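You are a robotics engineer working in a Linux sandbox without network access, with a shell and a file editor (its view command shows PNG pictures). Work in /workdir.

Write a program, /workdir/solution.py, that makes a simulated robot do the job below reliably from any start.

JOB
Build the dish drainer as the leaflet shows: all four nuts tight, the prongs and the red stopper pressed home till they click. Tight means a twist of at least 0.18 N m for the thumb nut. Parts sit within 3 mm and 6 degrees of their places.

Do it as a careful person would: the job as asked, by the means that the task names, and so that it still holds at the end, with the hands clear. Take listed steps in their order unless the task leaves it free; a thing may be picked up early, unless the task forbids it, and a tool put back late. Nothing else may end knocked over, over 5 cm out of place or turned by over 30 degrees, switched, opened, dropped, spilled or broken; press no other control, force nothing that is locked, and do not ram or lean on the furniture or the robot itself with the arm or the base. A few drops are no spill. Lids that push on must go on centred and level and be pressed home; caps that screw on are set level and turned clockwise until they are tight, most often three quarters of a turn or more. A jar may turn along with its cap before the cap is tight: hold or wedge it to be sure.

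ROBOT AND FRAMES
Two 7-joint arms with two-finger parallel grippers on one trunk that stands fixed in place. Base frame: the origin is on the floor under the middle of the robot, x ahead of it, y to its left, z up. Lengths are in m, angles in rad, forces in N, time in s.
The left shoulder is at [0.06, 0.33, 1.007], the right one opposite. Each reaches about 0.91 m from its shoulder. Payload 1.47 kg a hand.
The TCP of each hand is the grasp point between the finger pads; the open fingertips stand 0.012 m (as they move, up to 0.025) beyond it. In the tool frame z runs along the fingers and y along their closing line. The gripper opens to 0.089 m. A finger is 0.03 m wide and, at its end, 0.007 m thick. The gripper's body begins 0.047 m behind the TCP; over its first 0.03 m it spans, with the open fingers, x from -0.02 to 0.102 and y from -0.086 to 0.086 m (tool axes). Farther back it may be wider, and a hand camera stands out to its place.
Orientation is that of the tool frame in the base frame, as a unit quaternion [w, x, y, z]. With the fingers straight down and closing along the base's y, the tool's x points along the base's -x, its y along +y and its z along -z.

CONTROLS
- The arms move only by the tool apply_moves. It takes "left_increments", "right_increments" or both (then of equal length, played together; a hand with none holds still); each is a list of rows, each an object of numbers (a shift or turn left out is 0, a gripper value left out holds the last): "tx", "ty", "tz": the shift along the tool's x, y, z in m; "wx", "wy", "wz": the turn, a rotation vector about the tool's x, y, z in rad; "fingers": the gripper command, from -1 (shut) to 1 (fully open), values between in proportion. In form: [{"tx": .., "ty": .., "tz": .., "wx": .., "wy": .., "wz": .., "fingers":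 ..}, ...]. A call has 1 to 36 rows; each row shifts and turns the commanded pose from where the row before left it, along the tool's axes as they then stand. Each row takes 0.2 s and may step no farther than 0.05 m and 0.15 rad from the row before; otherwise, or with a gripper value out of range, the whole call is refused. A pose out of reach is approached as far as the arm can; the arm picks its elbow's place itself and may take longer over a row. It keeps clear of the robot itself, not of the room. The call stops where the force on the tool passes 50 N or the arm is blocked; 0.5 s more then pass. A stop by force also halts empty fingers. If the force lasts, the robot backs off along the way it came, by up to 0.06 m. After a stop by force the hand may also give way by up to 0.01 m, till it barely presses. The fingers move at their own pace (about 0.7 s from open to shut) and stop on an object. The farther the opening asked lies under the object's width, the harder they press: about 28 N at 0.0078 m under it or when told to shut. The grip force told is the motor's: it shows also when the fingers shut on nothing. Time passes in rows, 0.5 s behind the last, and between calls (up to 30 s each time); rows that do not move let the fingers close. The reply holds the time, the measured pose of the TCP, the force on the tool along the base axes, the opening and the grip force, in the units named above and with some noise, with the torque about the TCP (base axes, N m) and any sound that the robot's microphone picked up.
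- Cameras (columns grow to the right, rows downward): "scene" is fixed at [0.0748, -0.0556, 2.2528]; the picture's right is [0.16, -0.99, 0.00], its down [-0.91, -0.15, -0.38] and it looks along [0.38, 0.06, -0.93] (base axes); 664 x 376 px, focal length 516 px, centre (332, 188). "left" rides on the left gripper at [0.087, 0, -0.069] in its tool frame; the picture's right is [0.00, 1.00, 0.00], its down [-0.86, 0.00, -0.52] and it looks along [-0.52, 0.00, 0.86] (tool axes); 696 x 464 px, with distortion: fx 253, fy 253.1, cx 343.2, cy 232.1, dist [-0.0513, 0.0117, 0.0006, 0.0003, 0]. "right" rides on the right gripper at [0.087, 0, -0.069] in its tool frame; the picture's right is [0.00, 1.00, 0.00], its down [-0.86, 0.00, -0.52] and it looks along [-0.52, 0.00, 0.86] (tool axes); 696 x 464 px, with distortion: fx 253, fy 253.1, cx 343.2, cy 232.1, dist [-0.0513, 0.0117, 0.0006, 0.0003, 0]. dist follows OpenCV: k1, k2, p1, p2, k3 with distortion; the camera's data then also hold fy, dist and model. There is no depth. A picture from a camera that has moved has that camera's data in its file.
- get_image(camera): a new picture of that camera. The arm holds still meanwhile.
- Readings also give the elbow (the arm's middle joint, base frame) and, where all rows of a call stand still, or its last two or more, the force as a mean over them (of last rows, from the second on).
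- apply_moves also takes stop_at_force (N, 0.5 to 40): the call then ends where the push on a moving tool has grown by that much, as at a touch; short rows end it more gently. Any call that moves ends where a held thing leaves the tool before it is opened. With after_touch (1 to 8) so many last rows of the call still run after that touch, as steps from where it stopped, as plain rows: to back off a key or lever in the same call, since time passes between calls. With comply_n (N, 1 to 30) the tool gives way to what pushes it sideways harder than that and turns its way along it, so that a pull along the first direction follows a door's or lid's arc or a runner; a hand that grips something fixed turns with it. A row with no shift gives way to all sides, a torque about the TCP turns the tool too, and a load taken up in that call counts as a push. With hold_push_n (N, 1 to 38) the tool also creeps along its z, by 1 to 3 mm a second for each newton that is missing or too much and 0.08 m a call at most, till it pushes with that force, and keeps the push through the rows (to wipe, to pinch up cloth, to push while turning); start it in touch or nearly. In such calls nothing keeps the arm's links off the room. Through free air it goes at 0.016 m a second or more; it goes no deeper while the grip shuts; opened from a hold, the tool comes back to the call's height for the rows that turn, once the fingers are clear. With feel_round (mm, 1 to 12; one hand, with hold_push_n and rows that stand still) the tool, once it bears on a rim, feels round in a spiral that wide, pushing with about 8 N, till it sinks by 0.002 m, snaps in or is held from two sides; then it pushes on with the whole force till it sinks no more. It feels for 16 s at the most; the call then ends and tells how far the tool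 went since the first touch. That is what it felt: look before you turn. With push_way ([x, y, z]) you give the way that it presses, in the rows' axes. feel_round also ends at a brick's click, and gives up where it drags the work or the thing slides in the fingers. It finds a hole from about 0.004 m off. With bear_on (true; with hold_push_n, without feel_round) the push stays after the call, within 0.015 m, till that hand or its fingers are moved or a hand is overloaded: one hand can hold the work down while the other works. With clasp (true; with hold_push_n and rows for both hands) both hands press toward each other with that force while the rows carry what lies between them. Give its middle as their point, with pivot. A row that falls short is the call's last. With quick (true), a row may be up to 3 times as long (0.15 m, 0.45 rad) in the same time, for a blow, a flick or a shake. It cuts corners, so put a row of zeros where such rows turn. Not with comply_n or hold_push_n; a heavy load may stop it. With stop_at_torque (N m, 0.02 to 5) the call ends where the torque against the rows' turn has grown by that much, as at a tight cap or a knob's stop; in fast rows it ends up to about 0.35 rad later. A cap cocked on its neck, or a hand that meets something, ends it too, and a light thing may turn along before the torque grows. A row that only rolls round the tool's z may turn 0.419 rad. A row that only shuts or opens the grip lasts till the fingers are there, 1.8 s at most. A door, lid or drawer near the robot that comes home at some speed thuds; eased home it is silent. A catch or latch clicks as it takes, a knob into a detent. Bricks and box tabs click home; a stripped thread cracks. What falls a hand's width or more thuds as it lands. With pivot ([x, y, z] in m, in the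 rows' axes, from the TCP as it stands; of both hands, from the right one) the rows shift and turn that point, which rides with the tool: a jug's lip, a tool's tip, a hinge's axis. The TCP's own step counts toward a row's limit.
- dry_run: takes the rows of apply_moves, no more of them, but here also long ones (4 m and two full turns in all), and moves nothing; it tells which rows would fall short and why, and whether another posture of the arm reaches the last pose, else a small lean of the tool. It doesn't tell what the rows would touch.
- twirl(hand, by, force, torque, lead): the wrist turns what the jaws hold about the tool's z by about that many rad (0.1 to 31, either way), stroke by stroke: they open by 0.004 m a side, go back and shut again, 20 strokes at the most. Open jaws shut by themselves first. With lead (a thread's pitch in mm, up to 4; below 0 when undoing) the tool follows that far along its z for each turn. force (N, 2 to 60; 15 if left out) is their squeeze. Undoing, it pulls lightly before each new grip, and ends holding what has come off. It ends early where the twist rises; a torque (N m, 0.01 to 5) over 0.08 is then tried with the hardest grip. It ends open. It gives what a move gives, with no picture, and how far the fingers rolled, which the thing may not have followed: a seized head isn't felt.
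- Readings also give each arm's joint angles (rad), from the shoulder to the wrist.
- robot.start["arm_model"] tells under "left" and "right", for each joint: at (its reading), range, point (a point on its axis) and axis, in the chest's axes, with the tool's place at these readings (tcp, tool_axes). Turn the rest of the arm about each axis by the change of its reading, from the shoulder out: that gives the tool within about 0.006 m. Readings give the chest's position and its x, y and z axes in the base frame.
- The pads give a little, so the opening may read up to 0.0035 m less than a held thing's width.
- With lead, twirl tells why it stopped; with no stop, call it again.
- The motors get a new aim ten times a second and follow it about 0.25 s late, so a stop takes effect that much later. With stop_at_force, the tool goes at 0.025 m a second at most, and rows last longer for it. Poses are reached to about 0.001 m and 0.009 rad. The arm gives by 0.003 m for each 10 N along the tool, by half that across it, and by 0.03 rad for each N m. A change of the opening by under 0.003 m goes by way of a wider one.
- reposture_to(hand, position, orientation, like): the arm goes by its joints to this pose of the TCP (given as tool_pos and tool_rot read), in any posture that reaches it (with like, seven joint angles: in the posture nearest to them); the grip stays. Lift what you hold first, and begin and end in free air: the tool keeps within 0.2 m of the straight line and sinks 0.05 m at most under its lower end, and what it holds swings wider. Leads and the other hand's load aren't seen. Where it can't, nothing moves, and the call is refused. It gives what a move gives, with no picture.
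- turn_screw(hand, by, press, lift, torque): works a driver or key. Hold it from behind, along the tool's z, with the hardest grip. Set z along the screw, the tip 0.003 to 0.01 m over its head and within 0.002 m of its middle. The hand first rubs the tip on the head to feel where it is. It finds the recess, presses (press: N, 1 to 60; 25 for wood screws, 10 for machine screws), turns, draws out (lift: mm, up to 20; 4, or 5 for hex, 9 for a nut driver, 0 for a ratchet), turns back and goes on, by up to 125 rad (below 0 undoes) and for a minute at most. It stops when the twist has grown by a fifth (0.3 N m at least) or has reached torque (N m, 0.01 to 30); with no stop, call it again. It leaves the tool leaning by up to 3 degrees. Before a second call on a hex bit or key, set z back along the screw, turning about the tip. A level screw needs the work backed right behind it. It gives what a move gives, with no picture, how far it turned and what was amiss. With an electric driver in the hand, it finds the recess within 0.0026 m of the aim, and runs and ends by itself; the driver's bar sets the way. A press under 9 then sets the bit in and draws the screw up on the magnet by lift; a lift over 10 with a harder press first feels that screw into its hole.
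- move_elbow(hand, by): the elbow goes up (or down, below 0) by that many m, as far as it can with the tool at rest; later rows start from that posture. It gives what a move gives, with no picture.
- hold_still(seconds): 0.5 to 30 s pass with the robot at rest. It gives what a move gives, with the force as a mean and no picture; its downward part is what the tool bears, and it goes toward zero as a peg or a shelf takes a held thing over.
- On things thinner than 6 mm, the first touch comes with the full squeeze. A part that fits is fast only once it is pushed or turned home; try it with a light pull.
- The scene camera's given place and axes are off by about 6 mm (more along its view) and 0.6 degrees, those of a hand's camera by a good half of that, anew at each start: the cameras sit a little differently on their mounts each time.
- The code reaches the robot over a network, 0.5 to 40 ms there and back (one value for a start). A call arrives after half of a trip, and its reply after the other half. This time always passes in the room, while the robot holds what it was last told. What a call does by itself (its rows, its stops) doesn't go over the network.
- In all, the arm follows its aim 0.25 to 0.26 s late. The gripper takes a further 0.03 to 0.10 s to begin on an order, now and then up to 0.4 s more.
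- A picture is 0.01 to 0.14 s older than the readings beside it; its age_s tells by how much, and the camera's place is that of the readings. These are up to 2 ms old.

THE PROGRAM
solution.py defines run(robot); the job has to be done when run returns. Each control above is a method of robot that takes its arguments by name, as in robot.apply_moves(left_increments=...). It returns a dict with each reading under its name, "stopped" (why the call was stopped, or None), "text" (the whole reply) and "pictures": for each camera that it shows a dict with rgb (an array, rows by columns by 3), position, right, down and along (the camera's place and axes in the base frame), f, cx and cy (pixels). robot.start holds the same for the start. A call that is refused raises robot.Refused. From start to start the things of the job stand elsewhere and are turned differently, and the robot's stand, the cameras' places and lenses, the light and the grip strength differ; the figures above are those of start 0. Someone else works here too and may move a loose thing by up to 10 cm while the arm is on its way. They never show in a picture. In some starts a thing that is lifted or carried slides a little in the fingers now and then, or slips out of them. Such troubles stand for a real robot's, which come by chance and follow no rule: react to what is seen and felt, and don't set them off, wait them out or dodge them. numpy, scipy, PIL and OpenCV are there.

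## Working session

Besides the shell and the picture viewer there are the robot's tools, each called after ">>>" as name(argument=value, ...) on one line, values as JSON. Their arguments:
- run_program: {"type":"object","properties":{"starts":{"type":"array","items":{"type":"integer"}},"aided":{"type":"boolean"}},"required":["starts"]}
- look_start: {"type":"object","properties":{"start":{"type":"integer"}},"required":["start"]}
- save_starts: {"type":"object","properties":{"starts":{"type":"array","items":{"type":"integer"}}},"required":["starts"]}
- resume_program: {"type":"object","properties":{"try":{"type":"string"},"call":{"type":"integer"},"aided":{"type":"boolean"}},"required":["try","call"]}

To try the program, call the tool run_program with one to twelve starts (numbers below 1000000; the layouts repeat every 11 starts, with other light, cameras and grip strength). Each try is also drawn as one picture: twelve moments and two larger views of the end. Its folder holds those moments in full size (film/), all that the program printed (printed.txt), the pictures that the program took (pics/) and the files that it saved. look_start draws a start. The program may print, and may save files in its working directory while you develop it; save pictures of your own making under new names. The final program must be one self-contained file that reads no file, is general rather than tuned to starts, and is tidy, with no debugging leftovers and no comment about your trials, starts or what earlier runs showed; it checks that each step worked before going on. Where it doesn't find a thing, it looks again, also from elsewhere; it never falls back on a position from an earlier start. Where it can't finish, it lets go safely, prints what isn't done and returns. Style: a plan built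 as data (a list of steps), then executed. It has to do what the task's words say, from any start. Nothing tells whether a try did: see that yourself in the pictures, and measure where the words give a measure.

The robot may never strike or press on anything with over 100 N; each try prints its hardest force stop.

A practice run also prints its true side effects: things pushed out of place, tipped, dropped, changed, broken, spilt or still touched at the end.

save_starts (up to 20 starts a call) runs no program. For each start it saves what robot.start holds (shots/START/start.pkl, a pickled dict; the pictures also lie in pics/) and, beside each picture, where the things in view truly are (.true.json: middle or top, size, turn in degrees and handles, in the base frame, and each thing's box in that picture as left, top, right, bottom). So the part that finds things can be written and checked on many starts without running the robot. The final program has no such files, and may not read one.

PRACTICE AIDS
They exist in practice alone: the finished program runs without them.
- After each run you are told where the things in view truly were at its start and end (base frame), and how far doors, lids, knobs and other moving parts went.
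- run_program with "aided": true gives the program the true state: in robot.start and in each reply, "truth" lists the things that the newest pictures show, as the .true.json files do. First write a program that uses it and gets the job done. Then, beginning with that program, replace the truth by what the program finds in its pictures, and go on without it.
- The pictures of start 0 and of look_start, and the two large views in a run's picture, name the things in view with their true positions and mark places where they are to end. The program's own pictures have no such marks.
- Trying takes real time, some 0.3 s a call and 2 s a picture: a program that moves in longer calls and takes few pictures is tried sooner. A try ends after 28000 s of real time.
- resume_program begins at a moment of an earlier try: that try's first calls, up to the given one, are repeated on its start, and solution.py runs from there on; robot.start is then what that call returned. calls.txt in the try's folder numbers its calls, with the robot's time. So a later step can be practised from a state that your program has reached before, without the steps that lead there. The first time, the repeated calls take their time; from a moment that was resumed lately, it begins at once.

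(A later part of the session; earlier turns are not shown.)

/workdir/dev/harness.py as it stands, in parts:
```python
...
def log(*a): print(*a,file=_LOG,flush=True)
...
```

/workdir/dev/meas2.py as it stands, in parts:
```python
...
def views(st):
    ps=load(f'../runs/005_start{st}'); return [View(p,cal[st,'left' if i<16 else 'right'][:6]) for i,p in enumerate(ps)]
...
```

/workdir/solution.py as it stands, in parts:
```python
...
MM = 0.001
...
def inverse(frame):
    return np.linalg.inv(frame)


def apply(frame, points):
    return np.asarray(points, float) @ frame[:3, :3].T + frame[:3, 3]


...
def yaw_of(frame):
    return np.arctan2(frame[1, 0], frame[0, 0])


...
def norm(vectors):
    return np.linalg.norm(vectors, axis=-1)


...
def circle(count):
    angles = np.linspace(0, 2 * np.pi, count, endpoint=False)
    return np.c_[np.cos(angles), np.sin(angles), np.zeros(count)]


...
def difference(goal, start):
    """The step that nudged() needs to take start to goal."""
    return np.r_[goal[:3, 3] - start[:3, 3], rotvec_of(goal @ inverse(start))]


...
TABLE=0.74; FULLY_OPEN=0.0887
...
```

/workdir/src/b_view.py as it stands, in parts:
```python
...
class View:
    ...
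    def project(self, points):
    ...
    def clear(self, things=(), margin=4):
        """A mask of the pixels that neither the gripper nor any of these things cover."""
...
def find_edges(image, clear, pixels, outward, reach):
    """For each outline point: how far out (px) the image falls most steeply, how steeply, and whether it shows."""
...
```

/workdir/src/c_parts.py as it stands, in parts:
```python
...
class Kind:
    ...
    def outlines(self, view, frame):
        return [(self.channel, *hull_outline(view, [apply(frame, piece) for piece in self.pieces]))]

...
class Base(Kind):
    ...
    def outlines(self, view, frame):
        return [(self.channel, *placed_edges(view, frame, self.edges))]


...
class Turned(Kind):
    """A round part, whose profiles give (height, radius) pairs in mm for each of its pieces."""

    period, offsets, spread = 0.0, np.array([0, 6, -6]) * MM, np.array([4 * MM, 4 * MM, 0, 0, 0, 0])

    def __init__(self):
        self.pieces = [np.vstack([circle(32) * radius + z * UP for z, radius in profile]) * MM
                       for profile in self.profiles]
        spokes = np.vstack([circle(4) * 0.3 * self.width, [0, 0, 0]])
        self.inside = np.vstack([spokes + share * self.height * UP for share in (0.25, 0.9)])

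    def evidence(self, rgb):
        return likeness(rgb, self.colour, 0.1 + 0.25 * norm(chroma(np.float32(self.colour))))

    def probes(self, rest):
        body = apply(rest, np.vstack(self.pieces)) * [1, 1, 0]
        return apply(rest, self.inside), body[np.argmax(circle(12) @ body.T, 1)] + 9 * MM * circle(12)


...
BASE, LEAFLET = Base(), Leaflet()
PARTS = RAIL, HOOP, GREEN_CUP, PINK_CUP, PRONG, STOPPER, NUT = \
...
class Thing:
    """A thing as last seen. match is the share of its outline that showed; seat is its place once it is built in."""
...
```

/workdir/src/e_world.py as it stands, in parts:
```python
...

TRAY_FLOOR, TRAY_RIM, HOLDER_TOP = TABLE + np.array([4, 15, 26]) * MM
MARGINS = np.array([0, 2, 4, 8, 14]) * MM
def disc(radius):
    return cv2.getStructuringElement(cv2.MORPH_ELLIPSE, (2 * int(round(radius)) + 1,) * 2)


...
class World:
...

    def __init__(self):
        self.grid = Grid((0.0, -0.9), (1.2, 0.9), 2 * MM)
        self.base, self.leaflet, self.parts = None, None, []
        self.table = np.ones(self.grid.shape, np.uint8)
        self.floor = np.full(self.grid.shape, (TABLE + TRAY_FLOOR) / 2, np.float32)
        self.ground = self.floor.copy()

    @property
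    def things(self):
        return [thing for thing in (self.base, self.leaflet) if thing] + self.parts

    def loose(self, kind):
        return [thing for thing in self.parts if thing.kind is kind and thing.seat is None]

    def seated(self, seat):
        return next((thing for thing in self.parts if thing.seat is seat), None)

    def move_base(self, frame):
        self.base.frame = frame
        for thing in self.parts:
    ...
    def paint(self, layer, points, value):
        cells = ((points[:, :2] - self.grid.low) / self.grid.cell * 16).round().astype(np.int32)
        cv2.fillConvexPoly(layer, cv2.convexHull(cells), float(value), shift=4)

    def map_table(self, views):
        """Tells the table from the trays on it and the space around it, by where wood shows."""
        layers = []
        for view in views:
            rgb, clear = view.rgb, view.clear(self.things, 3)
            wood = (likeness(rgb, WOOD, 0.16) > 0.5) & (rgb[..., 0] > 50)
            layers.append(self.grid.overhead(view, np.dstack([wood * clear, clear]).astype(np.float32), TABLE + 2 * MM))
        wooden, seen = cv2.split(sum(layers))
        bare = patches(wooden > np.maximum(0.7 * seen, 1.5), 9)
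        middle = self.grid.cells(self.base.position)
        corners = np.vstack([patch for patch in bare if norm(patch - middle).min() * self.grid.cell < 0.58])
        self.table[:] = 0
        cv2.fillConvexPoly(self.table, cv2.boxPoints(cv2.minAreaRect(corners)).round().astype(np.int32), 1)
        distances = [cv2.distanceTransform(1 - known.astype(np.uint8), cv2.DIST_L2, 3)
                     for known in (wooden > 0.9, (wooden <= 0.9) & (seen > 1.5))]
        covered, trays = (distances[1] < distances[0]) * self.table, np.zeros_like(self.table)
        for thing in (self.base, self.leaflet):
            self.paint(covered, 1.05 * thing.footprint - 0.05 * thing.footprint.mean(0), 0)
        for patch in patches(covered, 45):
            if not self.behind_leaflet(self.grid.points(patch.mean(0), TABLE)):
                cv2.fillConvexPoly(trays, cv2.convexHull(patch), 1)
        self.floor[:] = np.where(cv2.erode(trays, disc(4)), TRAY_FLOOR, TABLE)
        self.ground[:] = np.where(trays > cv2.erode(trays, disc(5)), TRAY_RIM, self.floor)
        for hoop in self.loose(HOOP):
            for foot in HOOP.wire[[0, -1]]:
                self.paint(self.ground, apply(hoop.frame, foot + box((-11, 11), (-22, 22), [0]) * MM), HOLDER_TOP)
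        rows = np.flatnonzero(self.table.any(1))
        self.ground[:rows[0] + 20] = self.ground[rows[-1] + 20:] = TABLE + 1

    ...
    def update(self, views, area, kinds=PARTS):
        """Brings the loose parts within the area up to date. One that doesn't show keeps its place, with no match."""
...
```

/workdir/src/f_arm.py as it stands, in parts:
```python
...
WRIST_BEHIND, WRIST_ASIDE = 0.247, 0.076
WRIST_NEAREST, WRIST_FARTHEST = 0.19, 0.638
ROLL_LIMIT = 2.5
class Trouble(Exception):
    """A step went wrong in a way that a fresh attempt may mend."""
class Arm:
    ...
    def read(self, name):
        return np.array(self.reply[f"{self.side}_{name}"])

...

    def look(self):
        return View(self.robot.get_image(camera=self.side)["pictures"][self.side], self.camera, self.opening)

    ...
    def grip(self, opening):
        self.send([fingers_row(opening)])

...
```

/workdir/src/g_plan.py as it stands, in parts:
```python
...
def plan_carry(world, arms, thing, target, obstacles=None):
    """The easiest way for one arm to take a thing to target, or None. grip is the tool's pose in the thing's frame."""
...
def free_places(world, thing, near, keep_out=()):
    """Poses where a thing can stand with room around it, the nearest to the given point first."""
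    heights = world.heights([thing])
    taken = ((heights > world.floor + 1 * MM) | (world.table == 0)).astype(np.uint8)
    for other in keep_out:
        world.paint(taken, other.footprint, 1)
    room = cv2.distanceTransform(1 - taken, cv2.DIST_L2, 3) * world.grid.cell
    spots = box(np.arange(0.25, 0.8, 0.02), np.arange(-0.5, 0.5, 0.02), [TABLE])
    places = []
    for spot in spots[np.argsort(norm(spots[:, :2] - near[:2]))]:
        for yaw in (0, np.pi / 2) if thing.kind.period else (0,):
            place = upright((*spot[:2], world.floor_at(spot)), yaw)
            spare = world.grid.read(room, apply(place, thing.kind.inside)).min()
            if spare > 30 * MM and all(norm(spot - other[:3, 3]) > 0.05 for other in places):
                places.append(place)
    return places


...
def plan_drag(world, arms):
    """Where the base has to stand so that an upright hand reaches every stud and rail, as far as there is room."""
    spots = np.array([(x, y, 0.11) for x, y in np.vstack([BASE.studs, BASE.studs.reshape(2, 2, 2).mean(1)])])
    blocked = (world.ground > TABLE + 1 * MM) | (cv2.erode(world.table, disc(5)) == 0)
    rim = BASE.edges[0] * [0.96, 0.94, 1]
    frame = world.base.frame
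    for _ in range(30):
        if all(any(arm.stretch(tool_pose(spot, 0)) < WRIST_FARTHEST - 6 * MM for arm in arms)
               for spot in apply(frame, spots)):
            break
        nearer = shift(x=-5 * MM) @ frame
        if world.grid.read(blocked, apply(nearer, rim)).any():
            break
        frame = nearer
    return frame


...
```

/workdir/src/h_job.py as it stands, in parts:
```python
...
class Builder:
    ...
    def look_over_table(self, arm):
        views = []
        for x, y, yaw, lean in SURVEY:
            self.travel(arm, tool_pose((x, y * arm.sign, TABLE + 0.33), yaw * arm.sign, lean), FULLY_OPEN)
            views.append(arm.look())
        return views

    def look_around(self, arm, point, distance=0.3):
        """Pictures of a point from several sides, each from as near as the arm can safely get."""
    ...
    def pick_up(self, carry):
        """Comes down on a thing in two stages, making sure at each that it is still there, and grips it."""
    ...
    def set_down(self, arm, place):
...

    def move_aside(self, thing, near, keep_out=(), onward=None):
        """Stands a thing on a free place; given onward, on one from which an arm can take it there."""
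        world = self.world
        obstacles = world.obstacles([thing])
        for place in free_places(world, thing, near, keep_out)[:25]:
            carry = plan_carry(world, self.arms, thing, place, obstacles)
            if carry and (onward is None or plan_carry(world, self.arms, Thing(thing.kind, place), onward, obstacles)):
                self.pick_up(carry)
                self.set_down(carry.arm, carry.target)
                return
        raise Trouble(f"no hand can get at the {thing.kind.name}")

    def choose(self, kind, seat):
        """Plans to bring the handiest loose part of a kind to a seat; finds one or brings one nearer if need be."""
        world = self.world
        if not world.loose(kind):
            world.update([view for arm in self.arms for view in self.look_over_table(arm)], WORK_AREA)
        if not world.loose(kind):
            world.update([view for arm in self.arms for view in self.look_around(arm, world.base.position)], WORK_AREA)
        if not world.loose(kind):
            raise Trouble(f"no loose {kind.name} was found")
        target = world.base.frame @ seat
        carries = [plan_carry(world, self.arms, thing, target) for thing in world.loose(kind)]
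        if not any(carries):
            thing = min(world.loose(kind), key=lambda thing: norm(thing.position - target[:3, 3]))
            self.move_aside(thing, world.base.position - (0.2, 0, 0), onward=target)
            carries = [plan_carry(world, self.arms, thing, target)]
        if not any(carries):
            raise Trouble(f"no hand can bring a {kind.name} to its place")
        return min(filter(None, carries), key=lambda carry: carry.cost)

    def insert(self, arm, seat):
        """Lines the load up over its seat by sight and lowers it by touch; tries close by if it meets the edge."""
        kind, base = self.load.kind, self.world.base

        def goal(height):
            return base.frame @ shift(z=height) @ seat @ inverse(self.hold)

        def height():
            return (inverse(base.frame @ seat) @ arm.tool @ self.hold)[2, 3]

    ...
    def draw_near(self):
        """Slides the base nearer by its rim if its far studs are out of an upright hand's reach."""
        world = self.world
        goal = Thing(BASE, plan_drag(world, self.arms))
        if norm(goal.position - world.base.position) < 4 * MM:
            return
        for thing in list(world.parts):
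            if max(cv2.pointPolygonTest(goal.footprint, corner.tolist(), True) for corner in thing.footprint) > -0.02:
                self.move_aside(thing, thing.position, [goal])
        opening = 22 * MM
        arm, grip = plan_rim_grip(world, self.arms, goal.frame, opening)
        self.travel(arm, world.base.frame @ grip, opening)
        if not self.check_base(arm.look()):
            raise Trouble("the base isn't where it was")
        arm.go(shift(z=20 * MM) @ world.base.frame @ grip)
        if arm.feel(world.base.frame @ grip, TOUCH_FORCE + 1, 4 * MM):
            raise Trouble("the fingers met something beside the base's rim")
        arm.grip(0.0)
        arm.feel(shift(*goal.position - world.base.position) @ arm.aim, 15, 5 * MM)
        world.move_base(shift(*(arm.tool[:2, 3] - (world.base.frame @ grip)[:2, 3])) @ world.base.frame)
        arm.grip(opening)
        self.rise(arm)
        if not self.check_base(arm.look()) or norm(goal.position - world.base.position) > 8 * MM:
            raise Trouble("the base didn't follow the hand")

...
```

View /workdir/tmp/m.png

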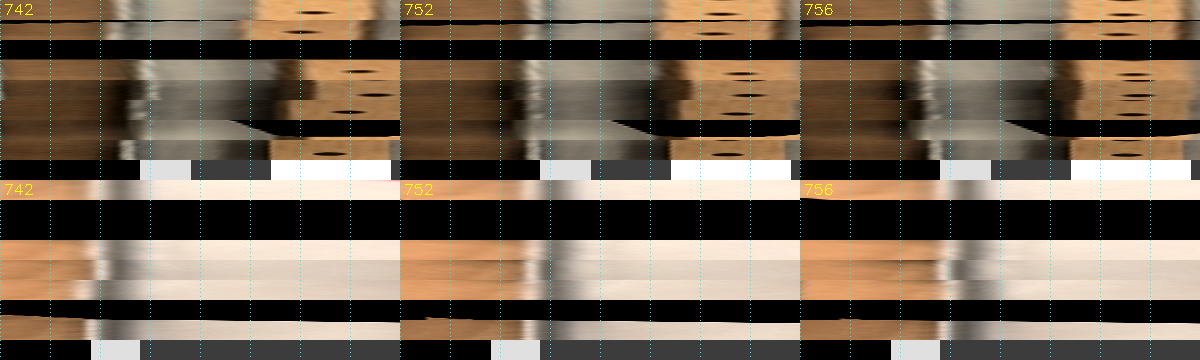

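```bash
cd /workdir && python - <<'E'
s=open('src/e_world.py').read()
s=s.replace("[4, 15, 26]","[4, 12.5, 26]").replace(".astype(np.float32), TABLE + 2 * MM))",".astype(np.float32), TRAY_RIM))")
s=s.replace("np.where(trays > cv2.erode(trays, disc(5)), TRAY_RIM","np.where(trays > cv2.erode(trays, disc(2)), TRAY_RIM")
open('src/e_world.py','w').write(s)
s=open('src/c_parts.py').read()
s=s.replace("np.array([0, 6, -6]) * MM","np.array([0, 8, -8]) * MM")
open('src/c_parts.py','w').write(s)
s=open('src/g_plan.py').read()
s=s.replace('''    blocked = (world.ground > TABLE + 1 * MM) | (cv2.erode(world.table, disc(5)) == 0)
    rim = BASE.edges[0] * [0.96, 0.94, 1]
    frame = world.base.frame
''','''    frame, rim = world.base.frame, BASE.edges[0]
''').replace('''        if world.grid.read(blocked, apply(nearer, rim)).any():
''','''        if world.grid.read(world.ground, apply(nearer, rim)).max() > TABLE + 1 * MM \\
                or not world.grid.read(world.table, apply(nearer, 0.78 * rim)).all():
''')
open('src/g_plan.py','w').write(s)
s=open('src/f_arm.py').read()
s=s.replace("0.19, 0.638","0.175, 0.638").replace('''    def look(self''','''    @property
    def clicked(self):
        return "snap" in self.sounds or "click" in self.sounds

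    def look(self''')
open('src/f_arm.py','w').write(s)
s=open('src/h_job.py').read()
a=s.index('    def move_aside'); b=s.index('    def insert')
s=s[:a]+'''    def move_aside(self, thing, near, keep_out=(), onward=None):
        """Stands a thing on a free place, if it can; given onward, on one from which an arm can take it there."""
        world = self.world
        obstacles = world.obstacles([thing])
        for place in free_places(world, thing, near, keep_out)[:25]:
            carry = plan_carry(world, self.arms, thing, place, obstacles)
            if carry and (onward is None or plan_carry(world, self.arms, Thing(thing.kind, place), onward, obstacles)):
                self.pick_up(carry)
                self.set_down(carry.arm, carry.target)
                return True
        return False

    def make_way(self, thing, target):
        """Moves a neighbour that keeps the hands from a thing, or else brings the thing within the other arm's reach."""
        world = self.world
        for other in world.parts:
            if other.seat is None and other.kind is not HOOP and 0 < norm(other.position - thing.position) < 0.2 \\
                    and plan_carry(world, self.arms, thing, target, world.obstacles([thing, other])):
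                return self.move_aside(other, other.position, [thing.position + 0.16 * circle(12)])
        return thing.kind is not HOOP and self.move_aside(thing, world.base.position - (0.2, 0, 0), onward=target)

    def choose(self, kind, seat):
        """Plans to bring the handiest loose part of a kind to a seat; finds one or makes way for one if need be."""
        world = self.world
        if not world.loose(kind):
            world.update([view for arm in self.arms for view in self.look_over_table(arm)], WORK_AREA)
        if not world.loose(kind):
            world.update([view for arm in self.arms for view in self.look_around(arm, world.base.position)], WORK_AREA)
        if not world.loose(kind):
            raise Trouble(f"no loose {kind.name} was found")
        target = world.base.frame @ seat
        for _ in range(3):
            carries = [plan_carry(world, self.arms, thing, target) for thing in world.loose(kind)]
            if any(carries):
                return min(filter(None, carries), key=lambda carry: carry.cost)
            if not any(self.make_way(thing, target) for thing in world.loose(kind)):
                break
        raise Trouble(f"no hand can bring a {kind.name} to its place")

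'''+s[b:]
s=s.replace('''                self.move_aside(thing, thing.position, [goal])
''','''                if not self.move_aside(thing, thing.position, [goal.footprint]):
                    raise Trouble(f"a {thing.kind.name} is in the base's way")
''')
open('src/h_job.py','w').write(s)
s=open('src/g_plan.py').read()
s=s.replace('''    for other in keep_out:
        world.paint(taken, other.footprint, 1)''','''    for corners in keep_out:
        world.paint(taken, corners, 1)''')
open('src/g_plan.py','w').write(s)
E
python dev/t6.py | cut -c1-7 | tr '\n' ' '; echo; python dev/t7.py | sed 's/ [hnpg][LR][01]\(\/-\?[0-9]\)\?\b//g'
cat >> dev/harness.py <<'E'

def print(*a): log('PRINT',*a); __builtins__['print'](*a) if isinstance(__builtins__,dict) else __builtins__.print(*a)
import sys as _sys
_fit=fit
def _draw(v,t,hid):
    m=cv2.resize(np.clip(v.rgb*1.25,0,255).astype(np.uint8),None,fx=2,fy=2,interpolation=cv2.INTER_CUBIC); c=v.clear(hid)
    for ch,P,N in t.kind.outlines(v,t.frame):
        uv=v.project(P); f,s,ok=find_edges(v.rgb@np.float32(ch),c,uv,N,2)
        for (a,b),g,o in zip((uv+.5)*2-.5,(s>6)&(abs(f)<1),ok):
            if o: cv2.circle(m,(int(round(a)),int(round(b))),1,(0,255,0) if g else (255,0,255),-1)
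    cv2.imwrite('d%04d_%s.jpg'%(SPY.n,t.kind.name[:4].strip()),m[...,::-1])
def fit(thing,views,*a,**k):
    f0=thing.frame.copy(); r=_fit(thing,views,*a,**k); who=_sys._getframe(1).f_code.co_name
    if who not in ('spot','<listcomp>'):
        ref=views[0].tool if 'load' in who else np.eye(4)
        log('  fit',who,thing.kind.name,'m%.2f'%thing.match,difference(inverse(ref)@thing.frame,inverse(ref)@f0)*1000,thing.position*1000)
        if len(views)==1 and (thing.kind is not BASE or thing.match<0.6): _draw(views[0],thing,())
    return r
def _wrap(cls,name,after=None):
    f=getattr(cls,name)
    def g(self,*a,**k):
        if cls is Builder: log('>',name,*[(x.thing.kind.name,x.arm.side,x.thing.position*1000,'cost %.1f lean %.2f'%(x.cost,np.arcsin(x.grip[2,0]))) if isinstance(x,Carry) else x.name for x in a if isinstance(x,(Carry,Kind))])
        r=f(self,*a,**k)
        if after: after(self,r,*a)
        return r
    setattr(cls,name,g)
def _state(B,r,*a):
    W=B.world
    if SPY.truth: log('  truth',[(t['name'][-5:],(apply(inverse(W.base.frame),t['centre'])*1000).round().astype(int).tolist(),round(t['yaw']-np.degrees(yaw_of(W.base.frame))),t['tilt']) for t in SPY.truth if 'centre' in t and a and norm(apply(inverse(W.base.frame),t['centre'])[:2]-a[-1][:2,3])<0.012])
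    _pk.dump(dict(maps=(W.table,W.floor,W.ground) if not a else None,base=W.base.frame,leaflet=W.leaflet.frame,parts=[(PARTS.index(t.kind),t.frame,t.seat,t.match) for t in W.parts],cams=[(x.camera.mount,x.camera.balance) for x in B.arms],busy=B.busy and B.busy.side),open('s%04d.pkl'%SPY.n,'wb'))
for _n in ('survey','draw_near','fit_part','tighten'): _wrap(Builder,_n,_state)
for _n in ('pick_up','set_down','insert','recover','look_around','look_over_table'): _wrap(Builder,_n)
_wrap(World,'spot',lambda W,r,kind,*a: log('  spot',kind.name,*['%s s%.2f m%.2f'%(t.position*1000,t.score,t.match) for t in r]))
E
cat > build.sh <<'E'
#!/bin/bash
# build.sh [dev files...] : concatenates the sources (and dev extras) into solution.py
cd /workdir; cat src/*.py "$@" > solution.py; python -m py_compile solution.py && wc -l solution.py
E
chmod +x build.sh; ./build.sh dev/harness.py
```

```text
110 18  111 18  112 18  113 18  114 18  115 18  116 18  117 18  118 18  119 18  120 18  
0 drag45 l rL1 rL1 t09 t99 t99 nL2/6 t99 sR0 1s
1 drag75 [r pr>530,-339] l rL2/4 rL1 t90 nL2/6 t09 t99 t09 sR0 2s
2 drag0 rL0 rL0 t90 t99 t93 t99 sR0 pR2/6 2s
3 drag0 rL0 rL1 t99 t99 t99 t99 sR0 3s
4 drag60 [r gr>550,-319] l rL1/2 rL1 t90 t09 t90 t99 sR0 2s
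5 drag0 rL1/2 rL1 t90 t99 t90 t99 sR2 2s
6 drag40 [r pi>510,-339] l rL1/2 rL0 t90 t09 t99 t99 sR2/2 2s
7 drag0 rL0 rL1 t90 t99 t92 t99 sR3/-3 1s
8 drag0 rL0 rL1 t90 t09 t90 t99 sR0 2s
9 drag80 [r gr>550,-279] [l nu>550,420] [l nu>610,420] l rL0 rL1 t90 t09 t90 t99 sR0 2s
10 drag35 l rL1/2 rL6/-3 t90 t09 t99 nL2/3 t99 sR3/6 3s
1494 solution.py
```

>>> run_program(starts=[129,122], aided=true)

```text
start 129: the program crashed; ended at 0 s after 0 calls; force stops 0; side effects: none; picture: runs/010_start129/film.png
truly, at the start (base frame, m): drainer base middle [0.593, 0.051, 0.764], turned -89.0 degrees; beech rail middle [0.545, 0.3, 0.752], turned 0.0 degrees; beech rail middle [0.545, 0.355, 0.752], turned 0.0 degrees; plate hoop middle [0.62, -0.167, 0.791], turned -90.0 degrees; plate hoop middle [0.62, -0.205, 0.791], turned -90.0 degrees; plate hoop middle [0.62, -0.243, 0.791], turned -90.0 degrees; plate hoop middle [0.62, -0.281, 0.791], turned -90.0 degrees; plate hoop middle [0.62, -0.319, 0.791], turned -90.0 degrees; plate hoop middle [0.62, -0.357, 0.791], turned -90.0 degrees; cutlery cup middle [0.398, 0.049, 0.784], turned -15.0 degrees; cutlery cup middle [0.584, -0.439, 0.784], turned -67.0 degrees; thumb nut middle [0.375, 0.33, 0.748], turned 71.0 degrees; thumb nut middle [0.504, 0.445, 0.752], turned -54.0 degrees; thumb nut middle [0.417, 0.161, 0.748], turned -75.0 degrees; thumb nut middle [0.596, 0.575, 0.748], turned 51.0 degrees; glass prong middle [0.569, 0.485, 0.787], turned -4.0 degrees
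truly, at the end (base frame, m): drainer base middle [0.593, 0.051, 0.764], turned -89.0 degrees; beech rail middle [0.545, 0.3, 0.752], turned 0.0 degrees; beech rail middle [0.545, 0.355, 0.752], turned 0.0 degrees; plate hoop middle [0.62, -0.167, 0.791], turned -90.0 degrees; plate hoop middle [0.62, -0.205, 0.791], turned -90.0 degrees; plate hoop middle [0.62, -0.243, 0.791], turned -90.0 degrees; plate hoop middle [0.62, -0.281, 0.791], turned -90.0 degrees; plate hoop middle [0.62, -0.319, 0.791], turned -90.0 degrees; plate hoop middle [0.62, -0.357, 0.791], turned -90.0 degrees; cutlery cup middle [0.398, 0.049, 0.784], turned -15.0 degrees; cutlery cup middle [0.584, -0.439, 0.784], turned -67.0 degrees; thumb nut middle [0.375, 0.33, 0.748], turned 71.0 degrees; thumb nut middle [0.504, 0.445, 0.752], turned -54.0 degrees; thumb nut middle [0.417, 0.161, 0.748], turned -75.0 degrees; thumb nut middle [0.596, 0.575, 0.748], turned 51.0 degrees; glass prong middle [0.569, 0.485, 0.787], turned -4.0 degrees
Traceback (most recent call last):
  File "solution.py", line 1459, in run
    try: _run(SPY)
         ~~~~^^^^^
  File "solution.py", line 1424, in run
    step.action(builder, *step.arguments)
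    ~~~~~~~~~~~^^^^^^^^^^^^^^^^^^^^^^^^^^
  File "solution.py", line 1483, in g
    if cls is Builder: log('>',name,*[(x.thing.kind.name,x.arm.side,x.thing.position*1000,'cost %.1f lean %.2f'%(x.cost,np.arcsin(x.grip[2,0]))) if isinstance(x,Carry) else x.name for x in a if isinstance(x,(Carry,Kind))])
                       ~~~^^^^^^^^^^^^^^^^^^^^^^^^^^^^^^^^^^^^^^^^^^^^^^^^^^^^^^^^^^^^^^^^^^^^^^^^^^^^^^^^^^^^^^^^^^^^^^^^^^^^^^^^^^^^^^^^^^^^^^^^^^^^^^^^^^^^^^^^^^^^^^^^^^^^^^^^^^^^^^^^^^^^^^^^^^^^^^^^^^^^^^^^^^^^^^^^^^^^
  File "solution.py", line 1436, in log
    def log(*a): print(*a,file=_LOG,flush=True)
                 ~~~~~^^^^^^^^^^^^^^^^^^^^^^^^^
TypeError: print() got an unexpected keyword argument 'file'

During handling of the above exception, another exception occurred:

Traceback (most recent call last):
  File "solution.py", line 1460, in run
    except Exception: log(_tb.format_exc()); print('CRASH',_tb.format_exc()[-300:])
                      ~~~^^^^^^^^^^^^^^^^^^
  File "solution.py", line 1436, in log
    def log(*a): print(*a,file=_LOG,flush=True)
                 ~~~~~^^^^^^^^^^^^^^^^^^^^^^^^^
TypeError: print() got an unexpected keyword argument 'file'

start 122: the program crashed; ended at 0 s after 0 calls; force stops 0; side effects: tea towel is still touched; picture: runs/010_start122/film.png
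truly, at the start (base frame, m): drainer base middle [0.699, -0.097, 0.764], turned -89.0 degrees; beech rail middle [0.645, 0.15, 0.752], turned 0.0 degrees; beech rail middle [0.645, 0.205, 0.752], turned 0.0 degrees; plate hoop middle [0.72, -0.316, 0.791], turned -90.0 degrees; plate hoop middle [0.72, -0.355, 0.791], turned -90.0 degrees; plate hoop middle [0.72, -0.392, 0.791], turned -90.0 degrees; plate hoop middle [0.72, -0.431, 0.791], turned -90.0 degrees; plate hoop middle [0.72, -0.468, 0.791], turned -90.0 degrees; plate hoop middle [0.72, -0.506, 0.791], turned -90.0 degrees; cutlery cup middle [0.783, -0.604, 0.784], turned -87.0 degrees; cutlery cup middle [0.522, -0.481, 0.788], turned 103.0 degrees; thumb nut middle [0.521, 0.283, 0.752], turned -70.0 degrees; thumb nut middle [0.834, 0.335, 0.748], turned -48.0 degrees; thumb nut middle [0.574, 0.268, 0.752], turned -95.0 degrees; thumb nut middle [0.504, 0.397, 0.748], turned 154.0 degrees; glass prong middle [0.486, -0.065, 0.783], turned 179.0 degrees
truly, at the end (base frame, m): drainer base middle [0.699, -0.097, 0.764], turned -89.0 degrees; beech rail middle [0.645, 0.15, 0.752], turned 0.0 degrees; beech rail middle [0.645, 0.205, 0.752], turned 0.0 degrees; plate hoop middle [0.72, -0.316, 0.791], turned -90.0 degrees; plate hoop middle [0.72, -0.355, 0.791], turned -90.0 degrees; plate hoop middle [0.72, -0.392, 0.791], turned -90.0 degrees; plate hoop middle [0.72, -0.431, 0.791], turned -90.0 degrees; plate hoop middle [0.72, -0.468, 0.791], turned -90.0 degrees; plate hoop middle [0.72, -0.506, 0.791], turned -90.0 degrees; cutlery cup middle [0.783, -0.604, 0.784], turned -87.0 degrees; cutlery cup middle [0.522, -0.481, 0.788], turned 103.0 degrees; thumb nut middle [0.521, 0.283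, 0.752], turned -70.0 degrees; thumb nut middle [0.834, 0.335, 0.748], turned -48.0 degrees; thumb nut middle [0.574, 0.268, 0.752], turned -95.0 degrees; thumb nut middle [0.504, 0.397, 0.748], turned 154.0 degrees; glass prong middle [0.486, -0.065, 0.783], turned 179.0 degrees
Traceback (most recent call last):
  File "solution.py", line 1459, in run
    try: _run(SPY)
         ~~~~^^^^^
  File "solution.py", line 1424, in run
    step.action(builder, *step.arguments)
    ~~~~~~~~~~~^^^^^^^^^^^^^^^^^^^^^^^^^^
  File "solution.py", line 1483, in g
    if cls is Builder: log('>',name,*[(x.thing.kind.name,x.arm.side,x.thing.position*1000,'cost %.1f lean %.2f'%(x.cost,np.arcsin(x.grip[2,0]))) if isinstance(x,Carry) else x.name for x in a if isinstance(x,(Carry,Kind))])
                       ~~~^^^^^^^^^^^^^^^^^^^^^^^^^^^^^^^^^^^^^^^^^^^^^^^^^^^^^^^^^^^^^^^^^^^^^^^^^^^^^^^^^^^^^^^^^^^^^^^^^^^^^^^^^^^^^^^^^^^^^^^^^^^^^^^^^^^^^^^^^^^^^^^^^^^^^^^^^^^^^^^^^^^^^^^^^^^^^^^^^^^^^^^^^^^^^^^^^^^^
  File "solution.py", line 1436, in log
    def log(*a): print(*a,file=_LOG,flush=True)
                 ~~~~~^^^^^^^^^^^^^^^^^^^^^^^^^
TypeError: print() got an unexpected keyword argument 'file'

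During handling of the above exception, another exception occurred:

Traceback (most recent call last):
  File "solution.py", line 1460, in run
    except Exception: log(_tb.format_exc()); print('CRASH',_tb.format_exc()[-300:])
                      ~~~^^^^^^^^^^^^^^^^^^
  File "solution.py", line 1436, in log
    def log(*a): print(*a,file=_LOG,flush=True)
                 ~~~~~^^^^^^^^^^^^^^^^^^^^^^^^^
TypeError: print() got an unexpected keyword argument 'file'
```

```bash
cd /workdir && python - <<'E'
s=open('dev/harness.py').read()
s=s.replace("def log(*a): print(*a,file=_LOG,flush=True)","import builtins as _bi\ndef log(*a): _bi.print(*a,file=_LOG,flush=True)")
s=s.replace("__builtins__['print'](*a) if isinstance(__builtins__,dict) else __builtins__.print(*a)","_bi.print(*a)")
open('dev/harness.py','w').write(s)
E
./build.sh dev/harness.py; python -m pyflakes solution.py 2>&1 | head
```

```text
1495 solution.py
python3.13: No module named pyflakes
```

>>> run_program(starts=[129,122], aided=true)

```text
start 129: the program ran to its end; ended at 926 s after 658 calls; force stops 0; side effects: none; picture: runs/011_start129/film.png
truly, at the start (base frame, m): drainer base middle [0.593, 0.051, 0.764], turned -89.0 degrees; beech rail middle [0.545, 0.3, 0.752], turned 0.0 degrees; beech rail middle [0.545, 0.355, 0.752], turned 0.0 degrees; plate hoop middle [0.62, -0.167, 0.791], turned -90.0 degrees; plate hoop middle [0.62, -0.205, 0.791], turned -90.0 degrees; plate hoop middle [0.62, -0.243, 0.791], turned -90.0 degrees; plate hoop middle [0.62, -0.281, 0.791], turned -90.0 degrees; plate hoop middle [0.62, -0.319, 0.791], turned -90.0 degrees; plate hoop middle [0.62, -0.357, 0.791], turned -90.0 degrees; cutlery cup middle [0.398, 0.049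, 0.784], turned -15.0 degrees; cutlery cup middle [0.584, -0.439, 0.784], turned -67.0 degrees; thumb nut middle [0.375, 0.33, 0.748], turned 71.0 degrees; thumb nut middle [0.504, 0.445, 0.752], turned -54.0 degrees; thumb nut middle [0.417, 0.161, 0.748], turned -75.0 degrees; thumb nut middle [0.596, 0.575, 0.748], turned 51.0 degrees; glass prong middle [0.569, 0.485, 0.787], turned -4.0 degrees
truly, at the end (base frame, m): drainer base middle [0.593, 0.052, 0.764], turned -89.0 degrees; beech rail middle [0.545, 0.3, 0.752], turned 0.0 degrees; beech rail middle [0.545, 0.355, 0.752], turned 0.0 degrees; plate hoop middle [0.613, 0.154, 0.75], turned -84.0 degrees; plate hoop middle [0.624, 0.085, 0.759], turned 124.0 degrees; plate hoop middle [0.629, 0.029, 0.754], turned 157.0 degrees; plate hoop middle [0.61, 0.059, 0.759], turned -108.0 degrees; plate hoop middle [0.604, 0.056, 0.754], turned 4.0 degrees; plate hoop middle [0.618, 0.093, 0.754], turned 95.0 degrees; cutlery cup middle [0.667, -0.074, 0.792], turned -43.0 degrees; cutlery cup middle [0.586, -0.074, 0.792], turned -21.0 degrees; thumb nut middle [0.375, 0.33, 0.748], turned 71.0 degrees; thumb nut middle [0.504, 0.445, 0.752], turned -54.0 degrees; thumb nut middle [0.562, 0.198, 0.784], turned -77.0 degrees; thumb nut middle [0.672, 0.2, 0.784], turned 9.0 degrees; glass prong middle [0.506, 0.091, 0.792], turned -47.0 degrees
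fitting rail 1 of 2: the rail isn't where it was
fitting rail 1 of 2: the rail isn't where it was
fitting rail 1 of 2: the rail isn't where it was
fitting rail 1 of 2: the rail isn't where it was
Not done: fitting rail 1 of 2
fitting rail 2 of 2: the rail isn't where it was
fitting rail 2 of 2: the rail isn't where it was
fitting rail 2 of 2: the rail isn't where it was
fitting rail 2 of 2: the rail isn't where it was
Not done: fitting rail 2 of 2
fitting nut 2 of 4: the fingers met something beside the nut
fitting nut 2 of 4: the fingers met something beside the nut
fitting nut 2 of 4: the fingers met something beside the nut
fitting nut 2 of 4: the fingers met something beside the nut
Not done: fitting nut 2 of 4
tightening nut 2 of 4: there is no nut on the stud
tightening nut 2 of 4: there is no nut on the stud
tightening nut 2 of 4: there is no nut on the stud
tightening nut 2 of 4: there is no nut on the stud
Not done: tightening nut 2 of 4
fitting nut 4 of 4: the nut isn't where it was
fitting nut 4 of 4: the fingers met something beside the nut
fitting nut 4 of 4: the fingers met something beside the nut
fitting nut 4 of 4: the fingers met something beside the nut
Not done: fitting nut 4 of 4
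tightening nut 4 of 4: there is no nut on the stud
tightening nut 4 of 4: there is no nut on the stud
tightening nut 4 of 4: there is no nut on the stud
tightening nut 4 of 4: there is no nut on the stud
Not done: tightening nut 4 of 4
fitting prong 3 of 3: the prong isn't where it was
fitting prong 3 of 3: the prong isn't where it was

start 122: the program ran to its end; ended at 802 s after 558 calls; force stops 0; side effects: dr hoop4 is still touched; picture: runs/011_start122/film.png
truly, at the start (base frame, m): drainer base middle [0.699, -0.097, 0.764], turned -89.0 degrees; beech rail middle [0.645, 0.15, 0.752], turned 0.0 degrees; beech rail middle [0.645, 0.205, 0.752], turned 0.0 degrees; plate hoop middle [0.72, -0.316, 0.791], turned -90.0 degrees; plate hoop middle [0.72, -0.355, 0.791], turned -90.0 degrees; plate hoop middle [0.72, -0.392, 0.791], turned -90.0 degrees; plate hoop middle [0.72, -0.431, 0.791], turned -90.0 degrees; plate hoop middle [0.72, -0.468, 0.791], turned -90.0 degrees; plate hoop middle [0.72, -0.506, 0.791], turned -90.0 degrees; cutlery cup middle [0.783, -0.604, 0.784], turned -87.0 degrees; cutlery cup middle [0.522, -0.481, 0.788], turned 103.0 degrees; thumb nut middle [0.521, 0.283, 0.752], turned -70.0 degrees; thumb nut middle [0.834, 0.335, 0.748], turned -48.0 degrees; thumb nut middle [0.574, 0.268, 0.752], turned -95.0 degrees; thumb nut middle [0.504, 0.397, 0.748], turned 154.0 degrees; glass prong middle [0.486, -0.065, 0.783], turned 179.0 degrees
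truly, at the end (base frame, m): drainer base middle [0.623, -0.093, 0.764], turned -88.0 degrees; beech rail middle [0.594, -0.058, 0.768], turned -88.0 degrees; beech rail middle [0.703, -0.054, 0.768], turned -88.0 degrees; plate hoop middle [0.72, -0.316, 0.791], turned -90.0 degrees; plate hoop middle [0.646, 0.024, 0.807], turned -88.0 degrees; plate hoop middle [0.72, -0.392, 0.791], turned -90.0 degrees; plate hoop middle [0.653, -0.019, 0.82], turned -88.0 degrees; plate hoop middle [0.72, -0.468, 0.791], turned -90.0 degrees; plate hoop middle [0.72, -0.506, 0.791], turned -90.0 degrees; cutlery cup middle [0.783, -0.604, 0.784], turned -87.0 degrees; cutlery cup middle [0.522, -0.481, 0.788], turned 103.0 degrees; thumb nut middle [0.597, -0.168, 0.784], turned -127.0 degrees; thumb nut middle [0.707, -0.165, 0.784], turned -107.0 degrees; thumb nut middle [0.7, 0.055, 0.784], turned -123.0 degrees; thumb nut middle [0.59, 0.052, 0.784], turned -179.0 degrees; glass prong middle [0.53, -0.342, 0.787], turned 149.0 degrees
fitting hoop 2 of 6: the hoop wouldn't go into its place
CRASH in run
    try: _run(SPY)
         ~~~~^^^^^
  File "solution.py", line 1428, in run
    builder.recover()
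    ~~~~~~~~~~~~~~~^^
  File "solution.py", line 1485, in g
    r=f(self,*a,**k)
  File "solution.py", line 1386, in recover
    raise RuntimeError("still holding")
RuntimeError: still holding
```

```bash
cd /workdir; ls; ls runs | tail -20; wc -l src/*.py dev/*.py; cat build.sh
```

```text
__pycache__
build.sh
dev
pics
runs
shots
solution.py
src
start0
tmp
007_start29
007_start7
008_start29
008_start40
008_start7
009_start110
009_start111
009_start112
009_start113
009_start114
009_start115
009_start116
009_start117
009_start118
009_start119
009_start120
010_start122
010_start129
011_start122
011_start129
   116 src/a_geom.py
   148 src/b_view.py
   257 src/c_parts.py
   104 src/d_vision.py
   147 src/e_world.py
   144 src/f_arm.py
   132 src/g_plan.py
   382 src/h_job.py
    53 dev/arm0.py
    80 dev/c_calib_tracks.py
   104 dev/cal0.py
    24 dev/e1.py
    30 dev/e2.py
    24 dev/e3.py
    68 dev/e4.py
    60 dev/e5.py
    53 dev/e6.py
    13 dev/e7.py
    26 dev/env.py
    65 dev/harness.py
     3 dev/keys.py
    15 dev/lay.py
    37 dev/lib0.py
    46 dev/meas.py
    42 dev/meas2.py
    16 dev/mont.py
    12 dev/pk.py
    23 dev/t1.py
     8 dev/t2.py
    21 dev/t3.py
    14 dev/t4.py
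    14 dev/t5.py
    11 dev/t6.py
    32 dev/t7.py
    12 dev/t8.py
  2336 total
#!/bin/bash
# build.sh [dev files...] : concatenates the sources (and dev extras) into solution.py
cd /workdir; cat src/*.py "$@" > solution.py; python -m py_compile solution.py && wc -l solution.py
```

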